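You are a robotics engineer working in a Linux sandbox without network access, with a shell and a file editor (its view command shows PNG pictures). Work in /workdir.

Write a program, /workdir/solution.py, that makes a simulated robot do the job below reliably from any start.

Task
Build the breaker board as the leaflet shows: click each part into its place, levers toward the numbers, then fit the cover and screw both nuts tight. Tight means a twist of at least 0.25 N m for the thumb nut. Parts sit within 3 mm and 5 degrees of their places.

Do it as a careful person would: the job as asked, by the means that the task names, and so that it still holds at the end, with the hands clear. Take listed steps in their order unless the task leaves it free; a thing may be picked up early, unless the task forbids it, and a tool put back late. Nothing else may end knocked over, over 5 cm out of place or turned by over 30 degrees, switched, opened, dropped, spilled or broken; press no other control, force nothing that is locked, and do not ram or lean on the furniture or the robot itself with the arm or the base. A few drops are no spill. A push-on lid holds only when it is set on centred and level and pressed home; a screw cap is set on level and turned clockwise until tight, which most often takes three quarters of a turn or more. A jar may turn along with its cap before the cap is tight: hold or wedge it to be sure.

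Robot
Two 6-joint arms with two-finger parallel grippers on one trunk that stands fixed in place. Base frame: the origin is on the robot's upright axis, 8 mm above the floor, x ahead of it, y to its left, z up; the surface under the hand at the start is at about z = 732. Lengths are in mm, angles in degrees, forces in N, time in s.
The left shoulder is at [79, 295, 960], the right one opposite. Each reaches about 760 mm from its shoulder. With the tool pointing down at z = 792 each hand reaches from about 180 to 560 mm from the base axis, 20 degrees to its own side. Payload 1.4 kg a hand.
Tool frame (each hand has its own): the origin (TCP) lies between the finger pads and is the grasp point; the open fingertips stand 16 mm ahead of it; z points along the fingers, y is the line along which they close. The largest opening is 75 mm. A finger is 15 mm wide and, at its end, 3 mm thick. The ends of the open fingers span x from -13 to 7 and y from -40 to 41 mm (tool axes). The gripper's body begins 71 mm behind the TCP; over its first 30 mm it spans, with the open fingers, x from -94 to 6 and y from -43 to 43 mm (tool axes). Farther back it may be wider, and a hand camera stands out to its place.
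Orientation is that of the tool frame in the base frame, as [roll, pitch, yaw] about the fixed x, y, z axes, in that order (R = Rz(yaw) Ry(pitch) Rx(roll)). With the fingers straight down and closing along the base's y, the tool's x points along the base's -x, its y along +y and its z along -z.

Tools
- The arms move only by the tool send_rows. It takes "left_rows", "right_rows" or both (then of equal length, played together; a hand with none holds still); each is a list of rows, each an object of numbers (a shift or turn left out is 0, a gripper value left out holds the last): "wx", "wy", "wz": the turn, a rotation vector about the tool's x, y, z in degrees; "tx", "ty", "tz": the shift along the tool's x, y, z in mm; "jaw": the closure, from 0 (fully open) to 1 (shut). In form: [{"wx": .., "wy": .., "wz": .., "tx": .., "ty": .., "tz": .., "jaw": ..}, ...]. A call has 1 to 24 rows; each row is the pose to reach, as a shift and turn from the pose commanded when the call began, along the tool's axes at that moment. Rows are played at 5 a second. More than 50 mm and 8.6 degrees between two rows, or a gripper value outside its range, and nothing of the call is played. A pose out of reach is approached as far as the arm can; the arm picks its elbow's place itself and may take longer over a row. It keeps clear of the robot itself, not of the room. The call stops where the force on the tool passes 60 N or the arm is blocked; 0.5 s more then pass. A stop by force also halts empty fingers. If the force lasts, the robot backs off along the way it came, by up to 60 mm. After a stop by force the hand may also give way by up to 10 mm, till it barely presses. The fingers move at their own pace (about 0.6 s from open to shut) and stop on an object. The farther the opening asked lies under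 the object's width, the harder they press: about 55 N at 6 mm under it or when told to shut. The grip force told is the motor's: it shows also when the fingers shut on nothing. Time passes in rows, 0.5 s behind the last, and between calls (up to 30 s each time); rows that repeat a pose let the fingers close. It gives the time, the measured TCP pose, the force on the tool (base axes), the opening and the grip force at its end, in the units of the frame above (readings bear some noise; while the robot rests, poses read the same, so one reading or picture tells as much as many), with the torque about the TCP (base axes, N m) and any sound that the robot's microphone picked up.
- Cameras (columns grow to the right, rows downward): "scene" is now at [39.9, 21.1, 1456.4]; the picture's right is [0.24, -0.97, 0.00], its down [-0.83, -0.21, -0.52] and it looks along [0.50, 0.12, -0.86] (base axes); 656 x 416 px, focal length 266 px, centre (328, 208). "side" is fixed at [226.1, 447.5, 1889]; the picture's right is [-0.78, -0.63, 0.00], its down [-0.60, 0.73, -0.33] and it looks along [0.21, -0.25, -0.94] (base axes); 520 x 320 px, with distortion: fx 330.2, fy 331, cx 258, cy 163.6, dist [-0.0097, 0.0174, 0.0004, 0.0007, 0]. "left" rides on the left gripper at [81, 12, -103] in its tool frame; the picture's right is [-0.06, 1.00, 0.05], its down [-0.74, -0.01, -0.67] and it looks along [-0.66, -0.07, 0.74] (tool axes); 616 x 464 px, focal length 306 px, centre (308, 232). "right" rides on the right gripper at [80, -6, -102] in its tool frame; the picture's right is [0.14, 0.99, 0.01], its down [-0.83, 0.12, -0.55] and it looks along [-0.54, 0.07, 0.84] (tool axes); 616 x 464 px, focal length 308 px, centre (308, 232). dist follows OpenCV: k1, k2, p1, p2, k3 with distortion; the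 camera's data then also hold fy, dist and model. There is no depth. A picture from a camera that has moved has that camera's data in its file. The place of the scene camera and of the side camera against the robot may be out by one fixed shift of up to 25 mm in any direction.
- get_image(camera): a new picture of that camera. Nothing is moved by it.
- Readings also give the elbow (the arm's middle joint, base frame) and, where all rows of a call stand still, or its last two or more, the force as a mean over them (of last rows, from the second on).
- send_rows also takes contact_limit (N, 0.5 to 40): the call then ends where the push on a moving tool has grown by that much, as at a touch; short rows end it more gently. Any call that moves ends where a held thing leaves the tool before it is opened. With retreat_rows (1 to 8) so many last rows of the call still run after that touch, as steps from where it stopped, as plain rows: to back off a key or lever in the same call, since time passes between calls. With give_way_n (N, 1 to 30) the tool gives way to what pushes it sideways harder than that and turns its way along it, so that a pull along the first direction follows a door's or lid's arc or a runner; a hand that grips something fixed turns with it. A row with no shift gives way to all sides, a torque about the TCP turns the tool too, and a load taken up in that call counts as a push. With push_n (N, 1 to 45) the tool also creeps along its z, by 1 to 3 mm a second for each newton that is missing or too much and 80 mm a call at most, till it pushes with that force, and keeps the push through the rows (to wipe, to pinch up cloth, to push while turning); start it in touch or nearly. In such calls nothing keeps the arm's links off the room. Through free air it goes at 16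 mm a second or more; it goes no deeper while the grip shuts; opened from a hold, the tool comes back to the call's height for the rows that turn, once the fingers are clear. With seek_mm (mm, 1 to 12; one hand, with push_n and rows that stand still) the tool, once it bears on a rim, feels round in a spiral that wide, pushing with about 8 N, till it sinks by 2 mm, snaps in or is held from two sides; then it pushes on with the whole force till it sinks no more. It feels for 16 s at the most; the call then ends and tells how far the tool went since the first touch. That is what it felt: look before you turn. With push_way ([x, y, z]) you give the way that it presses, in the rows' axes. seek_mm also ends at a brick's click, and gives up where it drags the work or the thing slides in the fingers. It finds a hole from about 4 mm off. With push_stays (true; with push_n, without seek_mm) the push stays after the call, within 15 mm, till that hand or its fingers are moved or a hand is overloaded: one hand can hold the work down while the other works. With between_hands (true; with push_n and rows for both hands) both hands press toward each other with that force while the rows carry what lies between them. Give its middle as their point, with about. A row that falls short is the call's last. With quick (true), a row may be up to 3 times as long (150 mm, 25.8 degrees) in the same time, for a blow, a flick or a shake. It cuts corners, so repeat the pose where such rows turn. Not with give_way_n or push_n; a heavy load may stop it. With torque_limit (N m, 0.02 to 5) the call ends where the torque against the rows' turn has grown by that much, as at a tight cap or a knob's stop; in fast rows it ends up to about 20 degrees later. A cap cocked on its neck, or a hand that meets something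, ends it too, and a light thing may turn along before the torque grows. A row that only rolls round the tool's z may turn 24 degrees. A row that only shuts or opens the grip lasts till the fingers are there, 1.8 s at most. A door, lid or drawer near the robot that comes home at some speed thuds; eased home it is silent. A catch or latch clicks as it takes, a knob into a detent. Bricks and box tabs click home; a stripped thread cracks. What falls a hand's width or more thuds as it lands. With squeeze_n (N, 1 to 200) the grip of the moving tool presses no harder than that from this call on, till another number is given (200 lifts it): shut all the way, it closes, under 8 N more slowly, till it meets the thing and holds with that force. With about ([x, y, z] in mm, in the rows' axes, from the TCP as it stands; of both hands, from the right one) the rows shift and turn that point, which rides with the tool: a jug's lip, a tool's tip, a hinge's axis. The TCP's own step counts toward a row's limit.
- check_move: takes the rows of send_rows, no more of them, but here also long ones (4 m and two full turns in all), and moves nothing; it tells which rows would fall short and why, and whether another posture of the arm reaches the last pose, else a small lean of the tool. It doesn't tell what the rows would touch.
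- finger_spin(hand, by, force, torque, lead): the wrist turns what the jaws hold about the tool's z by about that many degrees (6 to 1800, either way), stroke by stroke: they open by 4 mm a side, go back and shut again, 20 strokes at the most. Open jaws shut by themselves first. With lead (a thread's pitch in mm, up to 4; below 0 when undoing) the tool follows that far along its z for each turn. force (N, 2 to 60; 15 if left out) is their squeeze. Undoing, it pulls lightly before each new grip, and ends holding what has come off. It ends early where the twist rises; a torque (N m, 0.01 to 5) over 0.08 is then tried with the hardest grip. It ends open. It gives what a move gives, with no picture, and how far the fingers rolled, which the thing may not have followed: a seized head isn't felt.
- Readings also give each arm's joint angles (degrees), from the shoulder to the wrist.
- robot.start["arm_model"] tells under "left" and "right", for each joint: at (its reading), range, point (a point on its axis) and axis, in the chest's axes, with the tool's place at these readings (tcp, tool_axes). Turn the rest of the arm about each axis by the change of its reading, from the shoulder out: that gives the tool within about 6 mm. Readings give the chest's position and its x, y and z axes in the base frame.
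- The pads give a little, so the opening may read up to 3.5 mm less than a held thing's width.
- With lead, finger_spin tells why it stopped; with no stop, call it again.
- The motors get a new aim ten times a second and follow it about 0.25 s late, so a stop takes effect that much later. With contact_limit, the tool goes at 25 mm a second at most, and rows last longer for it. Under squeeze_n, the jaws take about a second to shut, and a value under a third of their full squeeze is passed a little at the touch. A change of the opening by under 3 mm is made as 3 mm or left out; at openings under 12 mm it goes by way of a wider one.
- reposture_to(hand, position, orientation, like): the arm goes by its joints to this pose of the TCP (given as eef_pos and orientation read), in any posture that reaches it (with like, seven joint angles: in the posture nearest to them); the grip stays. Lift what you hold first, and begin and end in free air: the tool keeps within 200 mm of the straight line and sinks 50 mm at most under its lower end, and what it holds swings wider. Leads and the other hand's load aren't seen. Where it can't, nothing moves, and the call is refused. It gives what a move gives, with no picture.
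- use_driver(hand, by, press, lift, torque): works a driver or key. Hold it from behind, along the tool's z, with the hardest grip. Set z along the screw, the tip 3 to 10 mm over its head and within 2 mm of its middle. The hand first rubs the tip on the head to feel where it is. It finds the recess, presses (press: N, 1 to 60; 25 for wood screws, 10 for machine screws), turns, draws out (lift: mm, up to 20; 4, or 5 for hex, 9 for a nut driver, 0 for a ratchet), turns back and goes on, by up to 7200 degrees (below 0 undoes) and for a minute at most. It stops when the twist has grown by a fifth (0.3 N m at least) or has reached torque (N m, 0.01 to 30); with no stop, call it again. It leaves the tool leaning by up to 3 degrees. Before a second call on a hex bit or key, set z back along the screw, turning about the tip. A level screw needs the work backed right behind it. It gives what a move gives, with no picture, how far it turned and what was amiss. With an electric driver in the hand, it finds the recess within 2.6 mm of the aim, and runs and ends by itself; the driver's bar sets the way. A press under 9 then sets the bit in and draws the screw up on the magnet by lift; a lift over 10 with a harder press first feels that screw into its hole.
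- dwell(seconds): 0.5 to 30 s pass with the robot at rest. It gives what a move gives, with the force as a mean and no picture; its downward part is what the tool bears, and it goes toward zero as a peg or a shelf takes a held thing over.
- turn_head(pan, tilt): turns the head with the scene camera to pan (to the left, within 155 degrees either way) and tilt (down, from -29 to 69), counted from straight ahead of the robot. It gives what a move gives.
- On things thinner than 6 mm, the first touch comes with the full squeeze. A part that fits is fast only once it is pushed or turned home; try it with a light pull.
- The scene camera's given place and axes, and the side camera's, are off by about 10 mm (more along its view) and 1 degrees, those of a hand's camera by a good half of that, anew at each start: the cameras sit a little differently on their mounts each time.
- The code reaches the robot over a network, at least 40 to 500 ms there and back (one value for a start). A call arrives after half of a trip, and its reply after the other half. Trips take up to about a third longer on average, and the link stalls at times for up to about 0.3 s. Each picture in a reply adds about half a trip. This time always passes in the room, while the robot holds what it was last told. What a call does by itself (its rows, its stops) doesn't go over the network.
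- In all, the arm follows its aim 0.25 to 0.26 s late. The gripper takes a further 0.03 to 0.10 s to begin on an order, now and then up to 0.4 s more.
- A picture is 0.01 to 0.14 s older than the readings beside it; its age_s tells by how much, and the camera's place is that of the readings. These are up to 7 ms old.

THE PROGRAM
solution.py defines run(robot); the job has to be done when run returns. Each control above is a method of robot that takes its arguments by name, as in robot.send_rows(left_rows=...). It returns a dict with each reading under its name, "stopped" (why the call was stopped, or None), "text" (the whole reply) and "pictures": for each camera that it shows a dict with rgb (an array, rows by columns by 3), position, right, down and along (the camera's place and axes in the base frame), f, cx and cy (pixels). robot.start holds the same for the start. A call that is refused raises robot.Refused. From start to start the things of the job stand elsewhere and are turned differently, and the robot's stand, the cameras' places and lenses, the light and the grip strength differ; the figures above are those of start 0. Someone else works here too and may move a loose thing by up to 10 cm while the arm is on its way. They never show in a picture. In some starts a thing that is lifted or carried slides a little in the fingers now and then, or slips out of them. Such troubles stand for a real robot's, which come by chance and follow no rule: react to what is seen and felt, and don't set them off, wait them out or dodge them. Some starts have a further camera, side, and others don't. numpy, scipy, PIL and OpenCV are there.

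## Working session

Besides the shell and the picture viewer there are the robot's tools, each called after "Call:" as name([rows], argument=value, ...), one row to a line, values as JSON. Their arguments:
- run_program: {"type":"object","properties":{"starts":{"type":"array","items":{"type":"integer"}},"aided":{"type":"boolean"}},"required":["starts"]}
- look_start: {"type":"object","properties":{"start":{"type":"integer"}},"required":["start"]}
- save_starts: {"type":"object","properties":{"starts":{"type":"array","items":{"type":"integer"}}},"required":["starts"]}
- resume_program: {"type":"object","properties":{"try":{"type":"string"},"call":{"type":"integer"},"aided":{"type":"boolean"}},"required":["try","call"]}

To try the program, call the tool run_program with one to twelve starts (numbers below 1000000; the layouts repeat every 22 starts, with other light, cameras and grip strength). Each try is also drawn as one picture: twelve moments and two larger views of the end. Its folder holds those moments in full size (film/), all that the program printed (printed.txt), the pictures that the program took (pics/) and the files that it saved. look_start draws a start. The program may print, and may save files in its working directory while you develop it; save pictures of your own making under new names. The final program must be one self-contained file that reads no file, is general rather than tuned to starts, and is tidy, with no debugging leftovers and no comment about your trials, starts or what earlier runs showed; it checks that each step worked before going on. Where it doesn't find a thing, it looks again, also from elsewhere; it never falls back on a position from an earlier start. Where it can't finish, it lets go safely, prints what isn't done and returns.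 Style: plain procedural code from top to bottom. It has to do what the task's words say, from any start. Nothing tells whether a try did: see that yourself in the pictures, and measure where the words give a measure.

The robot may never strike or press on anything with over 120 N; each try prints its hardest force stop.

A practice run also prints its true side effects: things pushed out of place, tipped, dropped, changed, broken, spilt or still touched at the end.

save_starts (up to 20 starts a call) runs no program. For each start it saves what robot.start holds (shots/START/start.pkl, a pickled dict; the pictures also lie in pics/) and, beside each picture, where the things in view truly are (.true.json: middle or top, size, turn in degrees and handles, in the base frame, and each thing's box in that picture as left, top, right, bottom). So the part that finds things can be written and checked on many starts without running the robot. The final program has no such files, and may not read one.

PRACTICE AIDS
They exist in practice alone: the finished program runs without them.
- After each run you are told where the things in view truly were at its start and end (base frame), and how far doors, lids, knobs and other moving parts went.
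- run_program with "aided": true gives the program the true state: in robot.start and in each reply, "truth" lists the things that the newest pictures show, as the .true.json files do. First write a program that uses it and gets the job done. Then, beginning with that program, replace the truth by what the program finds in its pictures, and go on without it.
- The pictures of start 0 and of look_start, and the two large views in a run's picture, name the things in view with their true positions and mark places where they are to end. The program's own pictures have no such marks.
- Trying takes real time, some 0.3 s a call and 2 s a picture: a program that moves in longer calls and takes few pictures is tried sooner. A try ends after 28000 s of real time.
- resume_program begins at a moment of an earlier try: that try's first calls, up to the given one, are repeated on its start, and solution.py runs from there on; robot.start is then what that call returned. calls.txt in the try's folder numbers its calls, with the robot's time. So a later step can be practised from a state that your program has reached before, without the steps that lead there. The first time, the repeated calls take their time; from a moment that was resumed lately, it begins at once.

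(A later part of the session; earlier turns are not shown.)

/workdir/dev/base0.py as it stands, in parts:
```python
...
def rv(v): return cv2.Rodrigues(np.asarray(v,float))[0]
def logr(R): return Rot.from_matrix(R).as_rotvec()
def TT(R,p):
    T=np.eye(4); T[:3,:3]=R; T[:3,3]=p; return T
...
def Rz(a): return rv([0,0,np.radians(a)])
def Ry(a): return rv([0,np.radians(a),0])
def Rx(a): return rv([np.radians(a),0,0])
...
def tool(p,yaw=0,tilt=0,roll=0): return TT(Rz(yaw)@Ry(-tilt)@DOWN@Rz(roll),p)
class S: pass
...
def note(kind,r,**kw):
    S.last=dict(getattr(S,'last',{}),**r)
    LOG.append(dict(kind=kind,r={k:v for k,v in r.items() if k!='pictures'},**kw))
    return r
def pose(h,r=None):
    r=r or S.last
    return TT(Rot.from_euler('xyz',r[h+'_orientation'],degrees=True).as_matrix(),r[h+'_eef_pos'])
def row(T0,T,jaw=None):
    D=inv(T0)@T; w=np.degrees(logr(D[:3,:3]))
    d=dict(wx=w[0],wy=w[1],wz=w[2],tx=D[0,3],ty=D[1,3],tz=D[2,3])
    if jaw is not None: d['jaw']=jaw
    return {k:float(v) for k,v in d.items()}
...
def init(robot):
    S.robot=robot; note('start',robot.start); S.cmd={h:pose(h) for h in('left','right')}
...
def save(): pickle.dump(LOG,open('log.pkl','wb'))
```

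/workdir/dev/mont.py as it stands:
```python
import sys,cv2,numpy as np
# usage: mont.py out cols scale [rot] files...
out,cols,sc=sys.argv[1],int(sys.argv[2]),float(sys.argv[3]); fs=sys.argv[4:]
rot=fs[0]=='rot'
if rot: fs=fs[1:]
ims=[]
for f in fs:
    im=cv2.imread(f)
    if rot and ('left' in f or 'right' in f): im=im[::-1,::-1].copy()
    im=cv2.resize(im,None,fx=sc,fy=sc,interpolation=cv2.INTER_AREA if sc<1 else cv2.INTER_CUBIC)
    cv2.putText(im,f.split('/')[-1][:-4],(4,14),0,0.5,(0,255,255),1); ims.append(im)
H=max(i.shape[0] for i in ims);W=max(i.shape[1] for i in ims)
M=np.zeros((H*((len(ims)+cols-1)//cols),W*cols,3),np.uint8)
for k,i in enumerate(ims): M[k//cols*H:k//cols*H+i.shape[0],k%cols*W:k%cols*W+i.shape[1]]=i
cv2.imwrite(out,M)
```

View /workdir/v/a.png

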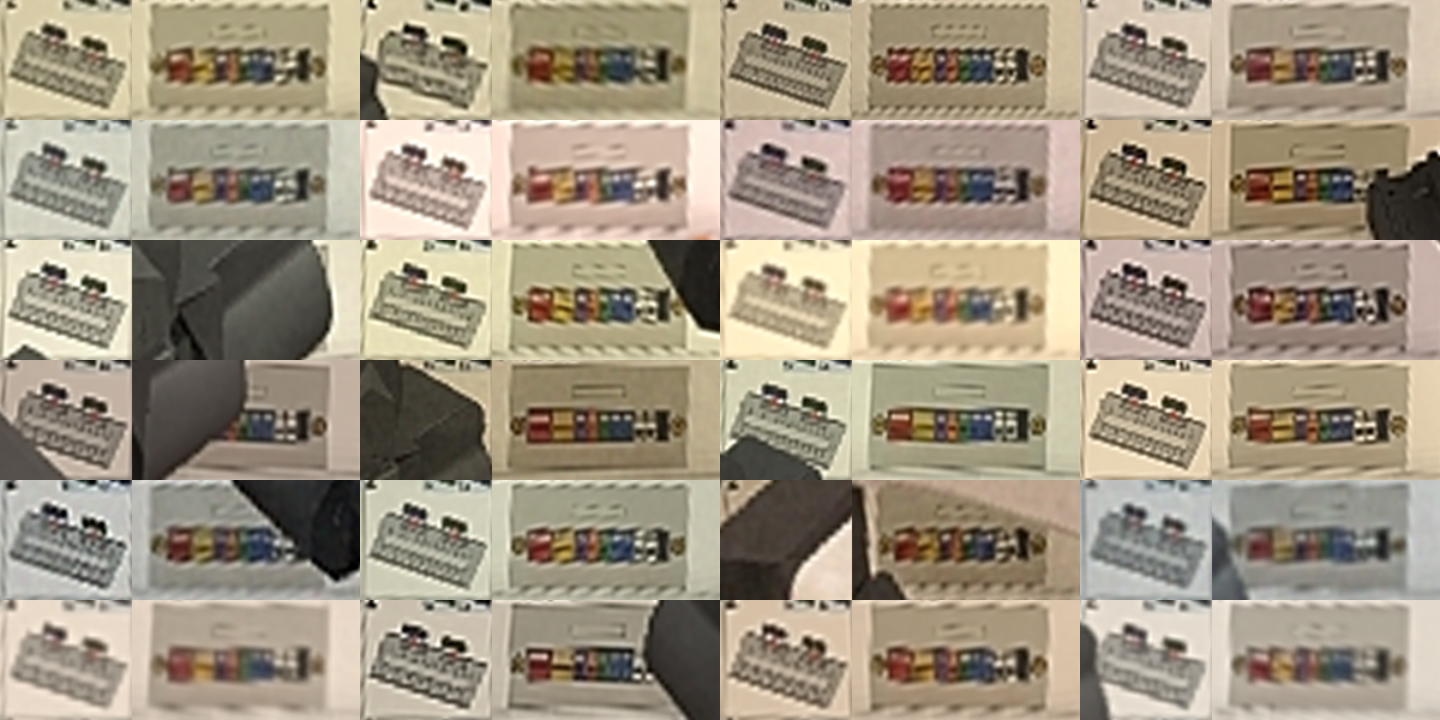

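```bash
cd /workdir
cat > /tmp/a.py <<'EOF'
import pickle,numpy as np,sys
sys.path.insert(0,'dev')
from base0 import *
np.set_printoptions(precision=2,suppress=True,linewidth=160)
J=[0,1,3,4,5,6]
def zero(m):
    # bring to zero configuration
    P=np.array(m['point'])[J];A=np.array(m['axis'])[J];at=np.array(m['at'])[J]
    q0=np.array([0,0,90,0,90,0.]);T=np.eye(4);o=[]
    for i in range(6):
        o.append(np.r_[T[:3,:3]@P[i]+T[:3,3],T[:3,:3]@A[i]])
        R=rv(A[i]/np.linalg.norm(A[i])*np.radians(q0[i]-at[i])); T=T@TT(R,P[i]-R@P[i])
    M=T@TT(np.array(m['tool_axes']).T,m['tcp'])
    return np.array(o),M
for h in('left','right'):
    Z=[zero(pickle.load(open(f'shots/{s}/start.pkl','rb'))['arm_model'][h]) for s in range(24)]
    print(np.mean([z[0] for z in Z],0));print(np.std([z[0] for z in Z],0).max());print(np.mean([z[1] for z in Z],0),np.std([z[1] for z in Z],0).max())
EOF
python3 /tmp/a.py
```

```text
[[ 60.   300.   -40.9    0.     0.    -1.  ]
 [ 80.   299.97   0.     0.     1.     0.  ]
 [ 80.01 299.96 264.     0.     1.     0.  ]
 [325.   299.97 324.     0.     1.     0.  ]
 [399.   300.   363.52   0.     0.     1.  ]
 [434.3  299.99 324.01  -1.     0.     0.  ]]
0.057120546582229544
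[[ -0.     0.     1.   565.29]
 [ -0.     1.    -0.   300.  ]
 [ -1.    -0.    -0.   280.  ]
 [  0.     0.     0.     1.  ]] 0.07518538951985049
[[  60.   -300.    -40.9     0.      0.      1.  ]
 [  80.   -299.97    0.     -0.      1.      0.  ]
 [  80.01 -299.97  264.01   -0.      1.     -0.  ]
 [ 325.   -299.99  324.     -0.      1.      0.  ]
 [ 398.99 -300.    363.51    0.     -0.     -1.  ]
 [ 434.3  -300.    324.      1.     -0.      0.  ]]
0.05326183671082441
[[   0.      0.      1.    565.29]
 [   0.      1.     -0.   -300.  ]
 [  -1.      0.      0.    279.99]
 [   0.      0.      0.      1.  ]] 0.05565273771173353
```

```bash
cd /workdir; cat >> dev/base0.py <<'EOF'
M0=np.array([[0,0,1.],[0,1,0],[-1,0,0]])
SH={'left':np.array([60,300,960.]),'right':np.array([60,-300,960.])}
def joints(h,r=None):
    j=np.array((r or S.last)[h+'_joint angles']); s=1 if h=='left' else -1
    return np.array([-s*j[0],j[1],j[3]-90,j[4],s*(j[5]-90),-s*j[6]])
def fk(h,q):
    R=Rz(q[0]);p=SH[h]+R@[20,0,0]
    R=R@Ry(q[1]);p=p+R@[0,0,264]
    R=R@Ry(q[2]);p=p+R@[245,0,60]
    R=R@Ry(q[3]);p=p+R@[74,0,0]
    R=R@Rz(q[4])@Rx(q[5])@M0
    return TT(R,p+R@[44,0,166.3])
def ik(h,T):
    R=T[:3,:3];W=T[:3,3]-R@[44,0,166.3]-SH[h]
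    a=np.degrees(np.arctan2(W[1],W[0]));A=Rz(-a)@R@M0.T
    e=np.degrees(np.arcsin(A[1,0]));P=np.degrees(np.arctan2(-A[2,0],A[0,0]));g=np.degrees(np.arctan2(-A[1,2],A[1,1]))
    x=np.hypot(W[0],W[1])-20-74*np.cos(np.radians(P));z=W[2]+74*np.sin(np.radians(P))
    L=np.hypot(x,z);l2=np.hypot(245,60)
    b=np.degrees(np.arctan2(x,z)-np.arccos((L*L+264**2-l2*l2)/(2*L*264)))
    c=np.degrees(np.arccos((L*L-264**2-l2*l2)/(2*264*l2))-np.arctan2(245,60))
    return np.array([a,b,c,P-b-c,e,g])
def goq(h,q,step=4,jaw=None,hold=0,**kw):
    q0=ik(h,S.cmd[h]); n=int(max(1,np.ceil(np.abs(q-q0).sum()/step/1.5),np.ceil(np.abs(q-q0).max()/step)))
    P=[fk(h,q0+(q-q0)*(i+1)/n) for i in range(n)];P+=P[-1:]*hold
    for i in range(0,len(P),24):
        r=S.robot.send_rows(**{h+'_rows':[row(S.cmd[h],X,jaw) for X in P[i:i+24]]},**kw)
        S.cmd[h]=P[i:i+24][-1]
        note('move',r,h=h,cmd=S.cmd[h].copy())
        if r['stopped']: print(r['text'][:300]);break
    return r
EOF
cat dev/base0.py > solution.py; cat >> solution.py <<'EOF'
def run(robot):
    np.set_printoptions(precision=2,suppress=True,linewidth=200)
    init(robot); t0=time.time()
    rng=np.random.default_rng(0)
    try:
        h='left'
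        q=ik(h,tool([420,150,920],-40,5))
        def mv(d,tag='',**kw):
            nonlocal q
            j0=ik(h,pose(h)); q=q+d; r=goq(h,q,**kw); j=ik(h,pose(h))
            print(tag,'t %.1f'%r['clock'],'d',np.array(d)+0.,'moved',j-j0,'lag',q-j,'F',r[h+'_wrist_force'],r[h+'_torque'])
        mv(np.zeros(6))
        r=note('dwell',robot.dwell(seconds=2)); print('dwell',q-ik(h,pose(h)),q-joints(h))
        one=np.ones(6)
        for d in (5,.1,.1,.2,.2,.5,.5,1,2,-.5,-.5,-.5,-.5,-.5,-.5,-.5,-.5,-1,-5,-.2,-.2,5,-10,10): mv(one*d*[1,1,-1,1,1,1])
        r=note('dwell',robot.dwell(seconds=2)); print('dwell',q-ik(h,pose(h)))
        q=ik(h,tool([600,300,900],0,35));mv(0*one)
        for d in (4,.2,.2,-8,-.2,-.2,4): mv(one*d*[1,1,-1,1,1,1])
        q=ik(h,tool([300,300,900],0,0));mv(0*one)
        for d in (4,.2,.2,-8,-.2,-.2,4): mv(one*d*[1,1,-1,1,1,1])
        print('real',time.time()-t0,time.time()%1000)
    finally: save()
EOF
```

```text
(no output)
```

Call:
run_program(starts=[4,7])

```text
start 4: the program ran to its end; ended at 72 s after 43 calls; force stops 0; side effects: none; picture: runs/005_start4/film.png
truly, at the start (base frame, mm): breaker board back plate middle [519.0, 139.0, 778.0], turned -67.0 degrees; breaker board cover middle [619.0, 536.0, 776.0], turned -140.0 degrees; main switch middle [669.0, -117.0, 762.0], turned 125.0 degrees; earth leakage unit middle [374.0, 548.0, 762.0], turned -74.0 degrees; surge arrester middle [710.0, -307.0, 779.0], turned -70.0 degrees; stove circuit breaker middle [635.0, -236.0, 779.0], turned -82.0 degrees; geyser circuit breaker middle [546.0, -55.0, 779.0], turned -80.0 degrees; plug circuit breaker middle [441.0, 318.0, 779.0], turned 108.0 degrees; plug circuit breaker middle [560.0, -181.0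, 779.0], turned -66.0 degrees; light circuit breaker middle [316.0, 339.0, 779.0], turned 113.0 degrees; light circuit breaker middle [384.0, -289.0, 779.0], turned -106.0 degrees; blanking module middle [396.0, 406.0, 752.0], turned -108.0 degrees; neutral bar middle [354.0, 102.0, 750.0], turned -99.0 degrees; earth bar middle [416.0, -51.0, 750.0], turned -144.0 degrees; thumb nut middle [492.0, -219.0, 751.0], turned 37.0 degrees; thumb nut middle [371.0, 38.0, 751.0], turned 3.0 degrees
truly, at the end (base frame, mm): breaker board back plate middle [519.0, 139.0, 778.0], turned -67.0 degrees; breaker board cover middle [619.0, 536.0, 776.0], turned -140.0 degrees; main switch middle [669.0, -117.0, 762.0], turned 125.0 degrees; earth leakage unit middle [374.0, 548.0, 762.0], turned -74.0 degrees; surge arrester middle [710.0, -307.0, 779.0], turned -70.0 degrees; stove circuit breaker middle [635.0, -236.0, 779.0], turned -82.0 degrees; geyser circuit breaker middle [546.0, -55.0, 779.0], turned -80.0 degrees; plug circuit breaker middle [441.0, 318.0, 779.0], turned 108.0 degrees; plug circuit breaker middle [560.0, -181.0, 779.0], turned -66.0 degrees; light circuit breaker middle [316.0, 339.0, 779.0], turned 113.0 degrees; light circuit breaker middle [384.0, -289.0, 779.0], turned -106.0 degrees; blanking module middle [396.0, 406.0, 752.0], turned -108.0 degrees; neutral bar middle [354.0, 102.0, 750.0], turned -99.0 degrees; earth bar middle [416.0, -51.0, 750.0], turned -144.0 degrees; thumb nut middle [492.0, -219.0, 751.0], turned 37.0 degrees; thumb nut middle [371.0, 38.0, 751.0], turned 3.0 degrees
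  4.] moved [ 3.87  3.89 -2.2   0.83  1.58  2.04] lag [ 0.43  2.   -2.03  1.64  1.22  0.82] F [-12.2, -0.7, -1.5] [-0.17, -0.14, -0.01]
 t 49.7 d [ 0.2  0.2 -0.2  0.2  0.2  0.2] moved [ 0.18  0.08 -0.32  0.4   0.21  0.33] lag [ 0.46  2.12 -1.91  1.44  1.22  0.69] F [-10.5, -1.4, -0.8] [-0.09, -0.14, -0.02]
 t 50.8 d [ 0.2  0.2 -0.2  0.2  0.2  0.2] moved [ 0.12  0.52 -0.57  0.42  0.15  0.29] lag [ 0.54  1.8  -1.54  1.22  1.26  0.6 ] F [-12.1, -1.5, -1.1] [-0.1, -0.15, -0.04]
 t 53.3 d [-8. -8.  8. -8. -8. -8.] moved [-7.25 -3.81  5.37 -5.34 -5.34 -6.71] lag [-0.21 -2.38  1.09 -1.44 -1.4  -0.68] F [11.1, -0.3, 0.4] [0.14, 0.1, -0.01]
 t 54.4 d [-0.2 -0.2  0.2 -0.2 -0.2 -0.2] moved [ 0.    0.01  0.09 -0.24 -0.36 -0.32] lag [-0.41 -2.59  1.2  -1.4  -1.24 -0.56] F [11.0, 0.0, 0.3] [0.16, 0.11, -0.01]
 t 55.4 d [-0.2 -0.2  0.2 -0.2 -0.2 -0.2] moved [-0.04 -0.2   0.03 -0.08 -0.45 -0.18] lag [-0.58 -2.59  1.37 -1.52 -0.99 -0.58] F [11.5, -0.6, 1.0] [0.09, 0.04, 0.03]
 t 57.3 d [ 4.  4. -4.  4.  4.  4.] moved [ 3.11  0.07 -0.84  0.89  1.72  2.44] lag [ 0.31  1.33 -1.79  1.58  1.29  0.98] F [-9.9, -0.7, -2.4] [-0.16, -0.16, -0.02]
 t 61.8 d [0. 0. 0. 0. 0. 0.] moved [ -0.02 -31.83  41.66  25.79   0.29   0.45] lag [ 0.33 -1.14  0.69  0.96  1.    0.53] F [6.6, -1.5, -0.3] [-0.1, -0.09, 0.03]
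 t 63.5 d [ 4.  4. -4.  4.  4.  4.] moved [ 3.91  1.74 -2.16  3.88  3.66  3.71] lag [ 0.42  1.11 -1.15  1.08  1.33  0.82] F [-7.0, -2.0, -2.0] [-0.12, -0.09, 0.09]
 t 64.5 d [ 0.2  0.2 -0.2  0.2  0.2  0.2] moved [ 0.18  0.07 -0.02  0.13  0.23  0.28] lag [ 0.44  1.24 -1.32  1.15  1.31  0.74] F [-5.8, -3.0, -0.6] [-0.12, -0.09, 0.07]
 t 65.6 d [ 0.2  0.2 -0.2  0.2  0.2  0.2] moved [ 0.27  0.3  -0.18  0.24  0.25  0.37] lag [ 0.37  1.14 -1.35  1.11  1.26  0.57] F [-6.7, -1.7, -2.0] [-0.08, -0.12, 0.07]
 t 68.1 d [-8. -8.  8. -8. -8. -8.] moved [-7.22 -5.52  5.69 -5.48 -5.46 -6.62] lag [-0.41 -1.34  0.97 -1.41 -1.29 -0.81] F [6.9, 1.2, 0.6] [0.1, 0.08, -0.1]
 t 69.2 d [-0.2 -0.2  0.2 -0.2 -0.2 -0.2] moved [-0.36 -0.08  0.03 -0.19 -0.17 -0.46] lag [-0.25 -1.47  1.13 -1.42 -1.31 -0.55] F [6.5, 1.7, 0.8] [0.12, 0.06, -0.04]
 t 70.2 d [-0.2 -0.2  0.2 -0.2 -0.2 -0.2] moved [-0.05 -0.41  0.42 -0.35 -0.38 -0.16] lag [-0.39 -1.26  0.91 -1.28 -1.14 -0.59] F [6.1, 1.6, 0.6] [0.12, 0.07, -0.05]
 t 71.9 d [ 4.  4. -4.  4.  4.  4.] moved [ 3.15  1.61 -1.81  1.65  1.58  2.65] lag [ 0.45  1.13 -1.28  1.07  1.29  0.75] F [-7.0, -0.7, -2.2] [-0.11, -0.09, 0.07]
real 40.31908988952637 748.1140737533569

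start 7: the program ran to its end; ended at 60 s after 43 calls; force stops 0; side effects: none; picture: runs/005_start7/film.png
truly, at the start (base frame, mm): breaker board back plate middle [512.0, -3.0, 776.0], turned -82.0 degrees; breaker board cover middle [664.0, 334.0, 775.0], turned 155.0 degrees; main switch middle [348.0, 333.0, 761.0], turned -29.0 degrees; earth leakage unit middle [369.0, -245.0, 761.0], turned 75.0 degrees; surge arrester middle [535.0, -294.0, 777.0], turned -119.0 degrees; stove circuit breaker middle [545.0, 170.0, 777.0], turned -90.0 degrees; geyser circuit breaker middle [253.0, -412.0, 777.0], turned -82.0 degrees; plug circuit breaker middle [493.0, -447.0, 777.0], turned -77.0 degrees; plug circuit breaker middle [560.0, -255.0, 777.0], turned 80.0 degrees; light circuit breaker middle [513.0, 247.0, 777.0], turned 77.0 degrees; light circuit breaker middle [562.0, -368.0, 777.0], turned -85.0 degrees; blanking module middle [341.0, 57.0, 751.0], turned 18.0 degrees; neutral bar middle [339.0, -33.0, 749.0], turned 9.0 degrees; earth bar middle [219.0, -17.0, 749.0], turned 83.0 degrees; thumb nut middle [449.0, -514.0, 750.0], turned 116.0 degrees; thumb nut middle [611.0, 187.0, 750.0], turned -104.0 degrees
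truly, at the end (base frame, mm): breaker board back plate middle [512.0, -3.0, 776.0], turned -82.0 degrees; breaker board cover middle [664.0, 334.0, 775.0], turned 155.0 degrees; main switch middle [348.0, 333.0, 761.0], turned -29.0 degrees; earth leakage unit middle [369.0, -245.0, 761.0], turned 75.0 degrees; surge arrester middle [535.0, -294.0, 777.0], turned -119.0 degrees; stove circuit breaker middle [545.0, 170.0, 777.0], turned -90.0 degrees; geyser circuit breaker middle [253.0, -412.0, 777.0], turned -82.0 degrees; plug circuit breaker middle [493.0, -447.0, 777.0], turned -77.0 degrees; plug circuit breaker middle [560.0, -255.0, 777.0], turned 80.0 degrees; light circuit breaker middle [513.0, 247.0, 777.0], turned 77.0 degrees; light circuit breaker middle [562.0, -368.0, 777.0], turned -85.0 degrees; blanking module middle [341.0, 57.0, 751.0], turned 18.0 degrees; neutral bar middle [339.0, -33.0, 749.0], turned 9.0 degrees; earth bar middle [219.0, -17.0, 749.0], turned 83.0 degrees; thumb nut middle [449.0, -514.0, 750.0], turned 116.0 degrees; thumb nut middle [611.0, 187.0, 750.0], turned -104.0 degrees
4.  4.] moved [ 3.99  3.7  -1.97  0.92  1.28  1.89] lag [ 0.24  1.61 -1.25  1.23  1.41  1.  ] F [-10.8, -0.6, -1.1] [-0.13, -0.14, -0.01]
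 t 41.4 d [ 0.2  0.2 -0.2  0.2  0.2  0.2] moved [ 0.03 -0.05  0.03  0.28  0.34  0.29] lag [ 0.41  1.86 -1.48  1.15  1.27  0.91] F [-11.2, -0.8, -1.1] [-0.11, -0.13, 0.03]
 t 42.2 d [ 0.2  0.2 -0.2  0.2  0.2  0.2] moved [ 0.2   0.38 -0.45  0.45  0.27  0.1 ] lag [ 0.42  1.68 -1.23  0.9   1.2   1.01] F [-10.2, -0.7, -0.8] [-0.13, -0.16, 0.0]
 t 44.4 d [-8. -8.  8. -8. -8. -8.] moved [-7.23 -4.21  5.72 -5.71 -5.33 -6.1 ] lag [-0.36 -2.11  1.05 -1.39 -1.47 -0.89] F [10.6, -0.6, -0.1] [0.13, 0.12, 0.02]
 t 45.2 d [-0.2 -0.2  0.2 -0.2 -0.2 -0.2] moved [-0.03 -0.03  0.13 -0.15 -0.29 -0.43] lag [-0.53 -2.28  1.12 -1.45 -1.38 -0.67] F [11.7, 0.5, 0.7] [0.16, 0.08, 0.02]
 t 46.0 d [-0.2 -0.2  0.2 -0.2 -0.2 -0.2] moved [-0.2  -0.65  1.05 -0.82 -0.28  0.02] lag [-0.53 -1.84  0.27 -0.83 -1.3  -0.88] F [12.2, 0.5, 0.4] [0.14, 0.13, 0.02]
 t 47.6 d [ 4.  4. -4.  4.  4.  4.] moved [ 3.22  0.32 -1.56  1.42  1.28  2.19] lag [ 0.25  1.84 -2.17  1.75  1.42  0.93] F [-12.2, -1.2, -2.0] [-0.15, -0.1, 0.03]
 t 51.9 d [0. 0. 0. 0. 0. 0.] moved [  0.   -31.18  41.34  25.87   0.62   0.38] lag [ 0.25 -1.28  0.63  1.05  0.8   0.55] F [5.7, -0.1, 0.2] [-0.06, -0.09, 0.06]
 t 53.4 d [ 4.  4. -4.  4.  4.  4.] moved [ 3.86  1.41 -1.84  3.9   3.38  3.86] lag [ 0.38  1.32 -1.53  1.16  1.42  0.69] F [-5.2, -1.8, -1.4] [-0.13, -0.12, 0.07]
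 t 54.2 d [ 0.2  0.2 -0.2  0.2  0.2  0.2] moved [ 0.14  0.16 -0.13  0.16  0.21  0.04] lag [ 0.45  1.36 -1.6   1.2   1.41  0.85] F [-5.8, -2.6, -1.8] [-0.12, -0.08, 0.08]
 t 55.0 d [ 0.2  0.2 -0.2  0.2  0.2  0.2] moved [ 0.03  0.4  -0.46  0.43  0.33  0.13] lag [ 0.62  1.16 -1.34  0.97  1.27  0.92] F [-5.7, -2.3, -1.5] [-0.08, -0.09, 0.08]
 t 57.2 d [-8. -8.  8. -8. -8. -8.] moved [-7.31 -5.87  6.01 -5.86 -5.22 -6.31] lag [-0.07 -0.97  0.65 -1.17 -1.5  -0.77] F [5.8, -0.2, 0.5] [0.13, 0.09, -0.08]
 t 58.0 d [-0.2 -0.2  0.2 -0.2 -0.2 -0.2] moved [-0.02  0.06 -0.11 -0.21 -0.47 -0.52] lag [-0.25 -1.23  0.95 -1.17 -1.23 -0.45] F [5.5, 2.0, 0.2] [0.11, 0.07, -0.08]
 t 58.8 d [-0.2 -0.2  0.2 -0.2 -0.2 -0.2] moved [-0.13 -0.05  0.26 -0.12 -0.1  -0.03] lag [-0.32 -1.39  0.89 -1.25 -1.33 -0.62] F [6.6, 1.2, 0.2] [0.13, 0.06, -0.05]
 t 60.2 d [ 4.  4. -4.  4.  4.  4.] moved [ 3.19  1.64 -1.89  1.68  1.49  2.29] lag [ 0.49  0.97 -1.22  1.07  1.18  1.09] F [-6.2, -1.7, -1.6] [-0.1, -0.04, 0.09]
real 34.19622826576233 742.0175867080688
```

```bash
cd /workdir; ls runs; cat runs/005*/printed.txt | sed 's/d \[ *\([-0-9.]*\)[^]]*\] moved/d \1 moved/; s/  */ /g'; tail -18 runs/006*/printed.txt | sed 's/d \[ *\([-0-9.]*\)[^]]*\] moved/d \1 moved/; s/  */ /g'
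```

```text
003_start2
004_start4
005_start4
005_start7
 t 4.7 d 0. moved [-21.54 35.48 -34.81 -3.73 -0.51 16.73] lag [-0.38 1.34 -1.38 -1.01 -1.11 1.09] F [-7.8, 3.7, -2.4] [0.14, 0.01, 0.01]
dwell [-0.4 1.41 -1.44 -0.92 -1.07 0.98] [-0.42 1.45 -1.47 -0.88 -1.09 0.92]
 t 9.5 d 5. moved [ 4.14 4.64 -4.47 2.5 2.66 4.99] lag [ 0.46 1.77 -1.97 1.58 1.27 0.99] F [-9.9, 2.3, -1.8] [-0.11, -0.03, 0.08]
 t 10.6 d 0.1 moved [0.04 0.02 0.03 0.09 0.16 0.35] lag [ 0.52 1.85 -2.11 1.59 1.21 0.74] F [-9.0, 2.3, -1.8] [-0.13, -0.05, 0.08]
 t 11.6 d 0.1 moved [ 0.19 -0.06 -0.06 0.11 -0. 0.19] lag [ 0.43 2.01 -2.14 1.58 1.32 0.65] F [-10.1, 2.9, -2.4] [-0.13, -0.06, 0.06]
 t 12.7 d 0.2 moved [ 0.16 0.31 -0.4 0.34 0.2 -0.04] lag [ 0.47 1.9 -1.95 1.44 1.32 0.89] F [-10.2, 2.0, -2.5] [-0.11, -0.06, 0.07]
 t 13.8 d 0.2 moved [ 0.06 0.27 -0.48 0.27 0.35 0.37] lag [ 0.61 1.83 -1.66 1.37 1.17 0.72] F [-10.4, 2.1, -2.5] [-0.13, -0.08, 0.08]
 t 14.8 d 0.5 moved [ 0.59 0.98 -1.32 1.04 0.38 0.29] lag [ 0.52 1.35 -0.84 0.83 1.29 0.93] F [-10.0, 3.1, -2.7] [-0.12, -0.04, 0.07]
 t 15.9 d 0.5 moved [ 0.65 -0.13 0.26 -0.01 0.39 0.86] lag [ 0.37 1.98 -1.6 1.34 1.4 0.57] F [-7.1, 1.0, -1.3] [-0.12, -0.03, 0.05]
 t 17.0 d 1. moved [ 0.75 1.16 -0.92 0.99 1.17 0.46] lag [ 0.62 1.83 -1.67 1.36 1.23 1.11] F [-10.1, 2.0, -3.2] [-0.13, -0.05, 0.08]
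 t 18.3 d 2. moved [ 2.18 1.96 -1.58 1.55 1.9 2.18] lag [ 0.44 1.86 -2.1 1.81 1.33 0.93] F [-11.6, 2.3, -2.6] [-0.17, -0.09, 0.12]
 t 19.4 d -0.5 moved [-0.14 0.01 -0.33 0.27 0.09 0.07] lag [ 0.08 1.36 -1.27 1.04 0.74 0.36] F [-6.7, 1.7, -1.0] [-0.04, -0.07, 0.03]
 t 20.4 d -0.5 moved [-0.24 0.03 -0.05 0.03 -0. -0.04] lag [-0.18 0.83 -0.72 0.52 0.24 -0.1 ] F [-5.2, 2.4, -1.1] [0.0, -0.03, 0.02]
 t 21.5 d -0.5 moved [-0.34 0. -0. -0.07 -0.05 -0.14] lag [-0.33 0.32 -0.21 0.09 -0.21 -0.45] F [-0.4, 0.9, -0.6] [0.02, 0.02, -0.09]
 t 22.6 d -0.5 moved [-0.42 -0.04 0.02 -0.14 -0.09 -0.12] lag [-0.41 -0.14 0.27 -0.27 -0.62 -0.83] F [3.4, 1.0, 0.0] [0.08, 0.0, -0.09]
 t 23.6 d -0.5 moved [-0.29 -0.02 -0.05 0.08 -0.16 -0.6 ] lag [-0.62 -0.62 0.82 -0.85 -0.96 -0.74] F [4.3, -0.6, 0.7] [0.1, 0.02, -0.07]
 t 24.7 d -0.5 moved [-0.64 0.02 0.36 -0.28 -0.2 -0.25] lag [-0.48 -1.14 0.95 -1.07 -1.26 -0.99] F [8.2, -1.0, 2.3] [0.15, 0.08, -0.05]
 t 25.8 d -0.5 moved [-0.39 -0.11 0.38 -0.33 -0.74 -0.61] lag [-0.59 -1.53 1.08 -1.24 -1.02 -0.88] F [8.7, -2.8, 0.8] [0.09, 0.06, -0.04]
 t 26.9 d -0.5 moved [-0.54 0.02 0.09 -0.27 -0.55 -0.55] lag [-0.55 -2.05 1.49 -1.47 -0.97 -0.83] F [10.2, -2.2, 1.5] [0.13, 0.09, -0.1]
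 t 28.1 d -1. moved [-1.13 -0.47 0.93 -0.91 -0.82 -1.24] lag [-0.42 -2.57 1.56 -1.57 -1.15 -0.59] F [10.2, -2.1, 1.0] [0.15, 0.07, -0.11]
 t 30.2 d -5. moved [-4.91 -5.88 6.26 -5.72 -4.93 -4.75] lag [-0.51 -1.7 0.3 -0.84 -1.22 -0.85] F [10.2, -3.5, 1.7] [0.16, 0.06, -0.05]
 t 31.3 d -0.2 moved [-0.25 0.03 0.12 -0.28 -0.23 -0.35] lag [-0.47 -1.92 0.38 -0.76 -1.19 -0.7 ] F [10.2, -2.7, 2.6] [0.16, 0.04, -0.08]
 t 32.4 d -0.2 moved [-0.26 -0.21 0.13 -0.08 -0.14 -0.17] lag [-0.4 -1.91 0.46 -0.88 -1.25 -0.73] F [9.7, -2.6, 1.6] [0.11, 0.06, -0.11]
 t 34.2 d 5. moved [ 4.11 1.62 -3.2 2.87 2.37 3.24] lag [ 0.49 1.47 -1.34 1.25 1.38 1.03] F [-10.3, 2.8, -2.1] [-0.1, -0.03, 0.08]
 t 37.3 d -10. moved [-8.99 -6.65 7.91 -7.55 -7.47 -7.98] lag [-0.52 -1.87 0.75 -1.2 -1.14 -0.99] F [9.7, -4.5, 0.9] [0.18, 0.01, -0.04]
 t 40.2 d 10. moved [ 9. 6.3 -7.88 7.61 7.59 8.19] lag [ 0.49 1.82 -1.37 1.19 1.27 0.83] F [-9.7, 2.2, -2.2] [-0.18, -0.06, 0.08]
dwell [ 0.45 1.91 -1.55 1.13 1.12 0.59]
 t 47.0 d 0. moved [ 19.77 3.55 -0.22 -36.37 -0.49 -18.59] lag [ 0.31 1.89 -0.23 -1.53 -1.2 -1.14] F [-4.3, -1.0, 1.1] [0.06, 0.11, -0.01]
 t 48.6 d 4. moved [ 3.87 3.89 -2.2 0.83 1.58 2.04] lag [ 0.43 2. -2.03 1.64 1.22 0.82] F [-12.2, -0.7, -1.5] [-0.17, -0.14, -0.01]
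 t 49.7 d 0.2 moved [ 0.18 0.08 -0.32 0.4 0.21 0.33] lag [ 0.46 2.12 -1.91 1.44 1.22 0.69] F [-10.5, -1.4, -0.8] [-0.09, -0.14, -0.02]
 t 50.8 d 0.2 moved [ 0.12 0.52 -0.57 0.42 0.15 0.29] lag [ 0.54 1.8 -1.54 1.22 1.26 0.6 ] F [-12.1, -1.5, -1.1] [-0.1, -0.15, -0.04]
 t 53.3 d -8. moved [-7.25 -3.81 5.37 -5.34 -5.34 -6.71] lag [-0.21 -2.38 1.09 -1.44 -1.4 -0.68] F [11.1, -0.3, 0.4] [0.14, 0.1, -0.01]
 t 54.4 d -0.2 moved [ 0. 0.01 0.09 -0.24 -0.36 -0.32] lag [-0.41 -2.59 1.2 -1.4 -1.24 -0.56] F [11.0, 0.0, 0.3] [0.16, 0.11, -0.01]
 t 55.4 d -0.2 moved [-0.04 -0.2 0.03 -0.08 -0.45 -0.18] lag [-0.58 -2.59 1.37 -1.52 -0.99 -0.58] F [11.5, -0.6, 1.0] [0.09, 0.04, 0.03]
 t 57.3 d 4. moved [ 3.11 0.07 -0.84 0.89 1.72 2.44] lag [ 0.31 1.33 -1.79 1.58 1.29 0.98] F [-9.9, -0.7, -2.4] [-0.16, -0.16, -0.02]
 t 61.8 d 0. moved [ -0.02 -31.83 41.66 25.79 0.29 0.45] lag [ 0.33 -1.14 0.69 0.96 1. 0.53] F [6.6, -1.5, -0.3] [-0.1, -0.09, 0.03]
 t 63.5 d 4. moved [ 3.91 1.74 -2.16 3.88 3.66 3.71] lag [ 0.42 1.11 -1.15 1.08 1.33 0.82] F [-7.0, -2.0, -2.0] [-0.12, -0.09, 0.09]
 t 64.5 d 0.2 moved [ 0.18 0.07 -0.02 0.13 0.23 0.28] lag [ 0.44 1.24 -1.32 1.15 1.31 0.74] F [-5.8, -3.0, -0.6] [-0.12, -0.09, 0.07]
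 t 65.6 d 0.2 moved [ 0.27 0.3 -0.18 0.24 0.25 0.37] lag [ 0.37 1.14 -1.35 1.11 1.26 0.57] F [-6.7, -1.7, -2.0] [-0.08, -0.12, 0.07]
 t 68.1 d -8. moved [-7.22 -5.52 5.69 -5.48 -5.46 -6.62] lag [-0.41 -1.34 0.97 -1.41 -1.29 -0.81] F [6.9, 1.2, 0.6] [0.1, 0.08, -0.1]
 t 69.2 d -0.2 moved [-0.36 -0.08 0.03 -0.19 -0.17 -0.46] lag [-0.25 -1.47 1.13 -1.42 -1.31 -0.55] F [6.5, 1.7, 0.8] [0.12, 0.06, -0.04]
 t 70.2 d -0.2 moved [-0.05 -0.41 0.42 -0.35 -0.38 -0.16] lag [-0.39 -1.26 0.91 -1.28 -1.14 -0.59] F [6.1, 1.6, 0.6] [0.12, 0.07, -0.05]
 t 71.9 d 4. moved [ 3.15 1.61 -1.81 1.65 1.58 2.65] lag [ 0.45 1.13 -1.28 1.07 1.29 0.75] F [-7.0, -0.7, -2.2] [-0.11, -0.09, 0.07]
real 40.31908988952637 748.1140737533569
 t 3.8 d 0. moved [ 6.41 15.88 -7.41 -11.69 -0.63 44.48] lag [ 0.65 1.2 -1.04 -1.15 -1.34 1.62] F [-8.7, 2.6, -2.5] [0.14, 0.09, 0.07]
dwell [ 0.64 1.13 -0.96 -1.05 -1.36 0.92] [ 0.68 1.15 -0.87 -1.18 -1.29 0.92]
 t 8.2 d 5. moved [ 5.1 4.49 -4.58 3.04 2.44 4.65] lag [ 0.54 1.64 -1.37 0.91 1.2 1.26] F [-9.8, 1.9, -1.9] [-0.13, -0.04, 0.04]
 t 9.0 d 0.1 moved [ 0.06 0.23 -0.36 0.27 0.16 0.27] lag [ 0.58 1.51 -1.11 0.74 1.14 1.1 ] F [-8.5, 3.1, -2.4] [-0.15, -0.06, 0.08]
 t 9.8 d 0.1 moved [ 0.13 -0.01 0.01 -0.01 -0. 0.13] lag [ 0.55 1.61 -1.22 0.85 1.24 1.07] F [-9.5, 2.3, -2.9] [-0.14, -0.06, 0.08]
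 t 10.6 d 0.2 moved [ 0.17 0.5 -0.38 0.33 0.17 0.37] lag [ 0.58 1.31 -1.04 0.71 1.27 0.9 ] F [-10.7, 2.1, -3.4] [-0.14, -0.04, 0.05]
 t 11.4 d 0.2 moved [ 0.38 0.03 -0.09 0.07 0.22 0.28] lag [ 0.41 1.48 -1.15 0.84 1.25 0.82] F [-8.1, 0.9, -1.8] [-0.12, -0.01, 0.06]
 t 12.3 d 0.5 moved [ 0.25 0.41 -0.52 0.47 0.68 0.36] lag [ 0.66 1.57 -1.13 0.88 1.07 0.96] F [-8.1, 2.7, -1.8] [-0.12, -0.06, 0.09]
 t 13.2 d 0.5 moved [0.8 0.17 0.1 0.09 0.37 0.51] lag [ 0.35 1.89 -1.72 1.29 1.2 0.95] F [-10.2, 1.7, -2.8] [-0.11, -0.04, 0.08]
 t 14.0 d 1. moved [ 1.02 1.13 -1.15 1.19 0.95 0.92] lag [ 0.33 1.77 -1.57 1.1 1.25 1.02] F [-10.0, 3.3, -2.1] [-0.13, -0.04, 0.08]
 t 15.0 d 2. moved [ 1.9 2.23 -2.15 1.83 1.99 2. ] lag [ 0.43 1.54 -1.42 1.27 1.25 1.02] F [-8.8, 1.7, -1.2] [-0.16, -0.09, 0.1]
 t 15.8 d -0.5 moved [-0.2 0.02 -0.04 0.18 0.1 0.2 ] lag [ 0.13 1.02 -0.87 0.58 0.66 0.33] F [-8.1, 2.4, -1.6] [-0.08, -0.01, 0.02]
 t 16.6 d -0.5 moved [-0.12 0. -0.05 -0.03 -0.05 -0.12] lag [-0.25 0.52 -0.32 0.11 0.21 -0.06] F [-5.3, 1.5, -1.1] [-0.06, -0.01, -0.04]
 t 17.4 d -0.5 moved [-0.32 -0.05 0.05 -0.09 -0.04 -0.01] lag [-0.43 0.06 0.13 -0.3 -0.25 -0.54] F [-1.6, 1.7, -0.7] [-0.02, -0.03, -0.06]
 t 18.2 d -0.5 moved [-0.49 -0.11 0.15 -0.17 -0.11 -0.49] lag [-0.44 -0.33 0.48 -0.63 -0.64 -0.55] F [-0.8, 0.8, -0.3] [0.09, 0.03, -0.09]
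 t 19.1 d -0.5 moved [-0.55 -0.09 0.48 -0.32 -0.11 -0.26] lag [-0.39 -0.74 0.49 -0.8 -1.03 -0.8 ] F [7.3, -1.2, 1.9] [0.1, 0.07, -0.09]
 t 19.9 d -0.5 moved [-0.55 0.07 0.17 -0.31 -0.21 -0.65] lag [-0.35 -1.31 0.82 -1. -1.32 -0.65] F [7.7, -0.3, 0.6] [0.16, 0.06, -0.07]
 t 20.7 d -0.5 moved [-0.39 -0.18 0.96 -0.76 -0.7 -0.51] lag [-0.45 -1.63 0.36 -0.73 -1.13 -0.64] F [9.4, -2.9, 0.3] [0.15, 0.05, -0.06]
 t 21.5 d -0.5 moved [-0.61 0.1 -0.09 -0.14 -0.34 -0.71] lag [-0.35 -2.23 0.96 -1.09 -1.29 -0.43] F [6.3, -2.3, -0.4] [0.1, 0.04, -0.07]
 t 22.5 d -1. moved [-0.92 -1.27 0.99 -0.97 -1.09 -0.61] lag [-0.43 -1.96 0.96 -1.12 -1.2 -0.81] F [10.4, -3.2, 0.1] [0.13, 0.12, -0.04]
 t 24.3 d -5. moved [-4.92 -4.99 5.09 -4.98 -4.97 -5.17] lag [-0.51 -1.97 0.87 -1.14 -1.23 -0.64] F [8.8, -2.7, 0.2] [0.15, 0.04, -0.08]
 t 25.1 d -0.2 moved [-0.19 -0.03 0.03 -0.26 -0.16 -0.29] lag [-0.52 -2.15 1.04 -1.07 -1.27 -0.55] F [9.2, -3.0, 1.4] [0.08, 0.03, -0.08]
 t 25.9 d -0.2 moved [-0.1 -0.41 0.56 -0.48 -0.3 -0.11] lag [-0.61 -1.93 0.69 -0.8 -1.17 -0.64] F [9.1, -3.1, 0.8] [0.09, 0.03, -0.04]
 t 27.5 d 5. moved [ 4.11 1.52 -2.88 3.03 2.48 3.34] lag [ 0.28 1.55 -1.44 1.17 1.35 1.02] F [-10.4, 2.2, -2.2] [-0.14, -0.03, 0.02]
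 t 30.3 d -10. moved [-9.45 -6.87 7.95 -7.74 -7.3 -8.34] lag [-0.27 -1.58 0.61 -1.09 -1.35 -0.63] F [8.5, -3.6, 1.7] [0.11, 0.02, -0.07]
 t 33.0 d 10. moved [ 9.36 6.95 -7.94 7.62 7.4 8.16] lag [ 0.36 1.47 -1.45 1.29 1.25 1.2 ] F [-9.4, 3.3, -2.4] [-0.12, -0.01, 0.09]
dwell [ 0.34 1.46 -1.26 1. 1.01 0.88]
 t 39.2 d 0. moved [ 19.73 3.67 -0.92 -36.18 -0.49 -18.32] lag [ 0.23 1.32 0.77 -1.85 -1.31 -1.12] F [-2.8, -0.2, 1.5] [0.13, 0.13, 0.01]
 t 40.6 d 4. moved [ 3.99 3.7 -1.97 0.92 1.28 1.89] lag [ 0.24 1.61 -1.25 1.23 1.41 1. ] F [-10.8, -0.6, -1.1] [-0.13, -0.14, -0.01]
 t 41.4 d 0.2 moved [ 0.03 -0.05 0.03 0.28 0.34 0.29] lag [ 0.41 1.86 -1.48 1.15 1.27 0.91] F [-11.2, -0.8, -1.1] [-0.11, -0.13, 0.03]
 t 42.2 d 0.2 moved [ 0.2 0.38 -0.45 0.45 0.27 0.1 ] lag [ 0.42 1.68 -1.23 0.9 1.2 1.01] F [-10.2, -0.7, -0.8] [-0.13, -0.16, 0.0]
 t 44.4 d -8. moved [-7.23 -4.21 5.72 -5.71 -5.33 -6.1 ] lag [-0.36 -2.11 1.05 -1.39 -1.47 -0.89] F [10.6, -0.6, -0.1] [0.13, 0.12, 0.02]
 t 45.2 d -0.2 moved [-0.03 -0.03 0.13 -0.15 -0.29 -0.43] lag [-0.53 -2.28 1.12 -1.45 -1.38 -0.67] F [11.7, 0.5, 0.7] [0.16, 0.08, 0.02]
 t 46.0 d -0.2 moved [-0.2 -0.65 1.05 -0.82 -0.28 0.02] lag [-0.53 -1.84 0.27 -0.83 -1.3 -0.88] F [12.2, 0.5, 0.4] [0.14, 0.13, 0.02]
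 t 47.6 d 4. moved [ 3.22 0.32 -1.56 1.42 1.28 2.19] lag [ 0.25 1.84 -2.17 1.75 1.42 0.93] F [-12.2, -1.2, -2.0] [-0.15, -0.1, 0.03]
 t 51.9 d 0. moved [ 0. -31.18 41.34 25.87 0.62 0.38] lag [ 0.25 -1.28 0.63 1.05 0.8 0.55] F [5.7, -0.1, 0.2] [-0.06, -0.09, 0.06]
 t 53.4 d 4. moved [ 3.86 1.41 -1.84 3.9 3.38 3.86] lag [ 0.38 1.32 -1.53 1.16 1.42 0.69] F [-5.2, -1.8, -1.4] [-0.13, -0.12, 0.07]
 t 54.2 d 0.2 moved [ 0.14 0.16 -0.13 0.16 0.21 0.04] lag [ 0.45 1.36 -1.6 1.2 1.41 0.85] F [-5.8, -2.6, -1.8] [-0.12, -0.08, 0.08]
 t 55.0 d 0.2 moved [ 0.03 0.4 -0.46 0.43 0.33 0.13] lag [ 0.62 1.16 -1.34 0.97 1.27 0.92] F [-5.7, -2.3, -1.5] [-0.08, -0.09, 0.08]
 t 57.2 d -8. moved [-7.31 -5.87 6.01 -5.86 -5.22 -6.31] lag [-0.07 -0.97 0.65 -1.17 -1.5 -0.77] F [5.8, -0.2, 0.5] [0.13, 0.09, -0.08]
 t 58.0 d -0.2 moved [-0.02 0.06 -0.11 -0.21 -0.47 -0.52] lag [-0.25 -1.23 0.95 -1.17 -1.23 -0.45] F [5.5, 2.0, 0.2] [0.11, 0.07, -0.08]
 t 58.8 d -0.2 moved [-0.13 -0.05 0.26 -0.12 -0.1 -0.03] lag [-0.32 -1.39 0.89 -1.25 -1.33 -0.62] F [6.6, 1.2, 0.2] [0.13, 0.06, -0.05]
 t 60.2 d 4. moved [ 3.19 1.64 -1.89 1.68 1.49 2.29] lag [ 0.49 0.97 -1.22 1.07 1.18 1.09] F [-6.2, -1.7, -1.6] [-0.1, -0.04, 0.09]
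real 34.19622826576233 742.0175867080688tail: cannot open 'runs/006*/printed.txt' for reading: No such file or directory
```

```bash
cd /workdir; cat > /tmp/a.py <<'EOF'
import pickle,numpy as np,sys
sys.path.insert(0,'dev')
from base0 import *
np.set_printoptions(precision=2,suppress=True,linewidth=160)
L=pickle.load(open('runs/005_start4/log.pkl','rb'))
D=[]
for i,e in enumerate(L):
    if e['kind']!='move': continue
    r=e['r'];j=joints('left',r);P=pose('left',r);F=fk('left',j);q=ik('left',e['cmd'])
    d=np.r_[P[:3,3]-F[:3,3],np.degrees(logr(P[:3,:3]@F[:3,:3].T))];D.append(d)
    if i<24: print(np.round(j,1),q-j,np.round(P[:3,3]-e['cmd'][:3,3],1),r['chest position'])
print(np.mean(D,0),np.std(D,0))
EOF
python3 /tmp/a.py | sed 's/  */ /g'
```

```text
[-23.4 30.7 -12.2 67.7 -0.3 15.1] [-0.42 1.45 -1.57 -0.88 -1.09 1.02] [-7.2 8.6 3.7] [-0.1, -0.2, 959.9]
[-19.3 35.4 -16.8 70.3 2.3 20.2] [ 0.48 1.75 -1.97 1.52 1.31 0.92] [-3.4 -6.8 2.4] [-0.1, -0.2, 959.9]
[-19.2 35.4 -16.8 70.4 2.4 20.5] [ 0.48 1.85 -2.07 1.52 1.31 0.72] [-3.7 -6.7 2.4] [-0.1, -0.2, 959.9]
[-19. 35.4 -17. 70.5 2.5 20.7] [ 0.38 1.95 -1.97 1.52 1.31 0.62] [-3.7 -6.3 3.3] [-0.1, -0.2, 959.9]
[-18.9 35.7 -17.2 70.8 2.7 20.7] [ 0.48 1.85 -1.97 1.42 1.31 0.82] [-3.6 -6.8 3.4] [-0.1, -0.2, 959.9]
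[-18.8 35.9 -17.7 71.1 3. 21. ] [ 0.58 1.85 -1.67 1.32 1.21 0.72] [-2.7 -7.5 4.1] [-0.1, -0.2, 959.9]
[-18.2 36.9 -18.9 72. 3.4 21.3] [ 0.48 1.35 -0.97 0.92 1.31 0.92] [-1.7 -7.8 4.3] [-0.1, -0.2, 959.9]
[-17.6 36.9 -18.9 72.2 3.8 22.2] [ 0.38 1.85 -1.47 1.22 1.41 0.52] [-2. -6.6 5.2] [-0.1, -0.2, 959.9]
[-16.8 38. -19.8 73.1 5. 22.6] [ 0.58 1.75 -1.57 1.32 1.21 1.12] [-2.7 -8.1 3.9] [-0.1, -0.2, 959.9]
[-14.7 39.9 -21.4 74.7 6.9 24.7] [ 0.48 1.85 -1.97 1.72 1.31 1.02] [-2.1 -7.1 2. ] [-0.1, -0.2, 959.9]
[-14.8 40. -21.7 74.9 7. 24.9] [ 0.08 1.25 -1.17 1.02 0.71 0.32] [-0.9 -2.7 2.8] [-0.1, -0.2, 959.9]
[-15. 39.9 -21.7 74.9 6.9 24.8] [-0.22 0.85 -0.67 0.52 0.31 -0.08] [-0.2 0.7 2.2] [-0.1, -0.2, 959.9]
[-15.4 39.9 -21.7 74.9 6.9 24.7] [-0.32 0.35 -0.17 0.02 -0.19 -0.48] [0.5 3.2 1.4] [-0.1, -0.2, 959.9]
[-15.8 39.9 -21.7 74.8 6.8 24.6] [-0.42 -0.15 0.33 -0.38 -0.59 -0.88] [1.4 4.9 0.8] [-0.1, -0.2, 959.9]
[-16.1 39.9 -21.7 74.8 6.7 23.9] [-0.62 -0.65 0.83 -0.88 -0.99 -0.68] [1.6 7.3 0.3] [-0.1, -0.2, 959.9]
[-16.7 39.9 -21.3 74.5 6.4 23.7] [-0.52 -1.15 0.93 -1.08 -1.19 -0.98] [ 1.1 7.6 -2.2] [-0.1, -0.2, 959.9]
[-17.1 39.9 -21.1 74.2 5.7 23.1] [-0.62 -1.65 1.23 -1.28 -0.99 -0.88] [ 0.6 7.7 -4.4] [-0.1, -0.2, 959.9]
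[-17.7 39.8 -20.9 73.9 5.2 22.5] [-0.52 -2.05 1.53 -1.48 -0.99 -0.78] [ 1. 7.2 -6.1] [-0.1, -0.2, 959.9]
[-18.8 39.3 -19.9 72.9 4.3 21.3] [-0.42 -2.55 1.53 -1.48 -1.09 -0.58] [ 0.4 6.8 -9.1] [-0.1, -0.2, 959.9]
[-23.7 33.5 -13.8 67.3 -0.5 16.5] [-0.52 -1.75 0.43 -0.88 -1.29 -0.78] [ 0. 8.4 -9.2] [-0.1, -0.2, 959.9]
[-23.9 33.5 -13.6 67. -0.8 16.2] [-0.52 -1.95 0.43 -0.78 -1.19 -0.68] [ 0.3 7.7 -10.4] [-0.1, -0.2, 959.9]
[-24.2 33.3 -13.4 66.9 -1. 16.1] [-0.42 -1.95 0.43 -0.88 -1.19 -0.78] [ 0.1 7.5 -10. ] [-0.1, -0.2, 959.9]
[-0. 0.02 0.03 0.01 -0.01 -0. ] [0.23 0.22 0.28 0.04 0.06 0.06]
```

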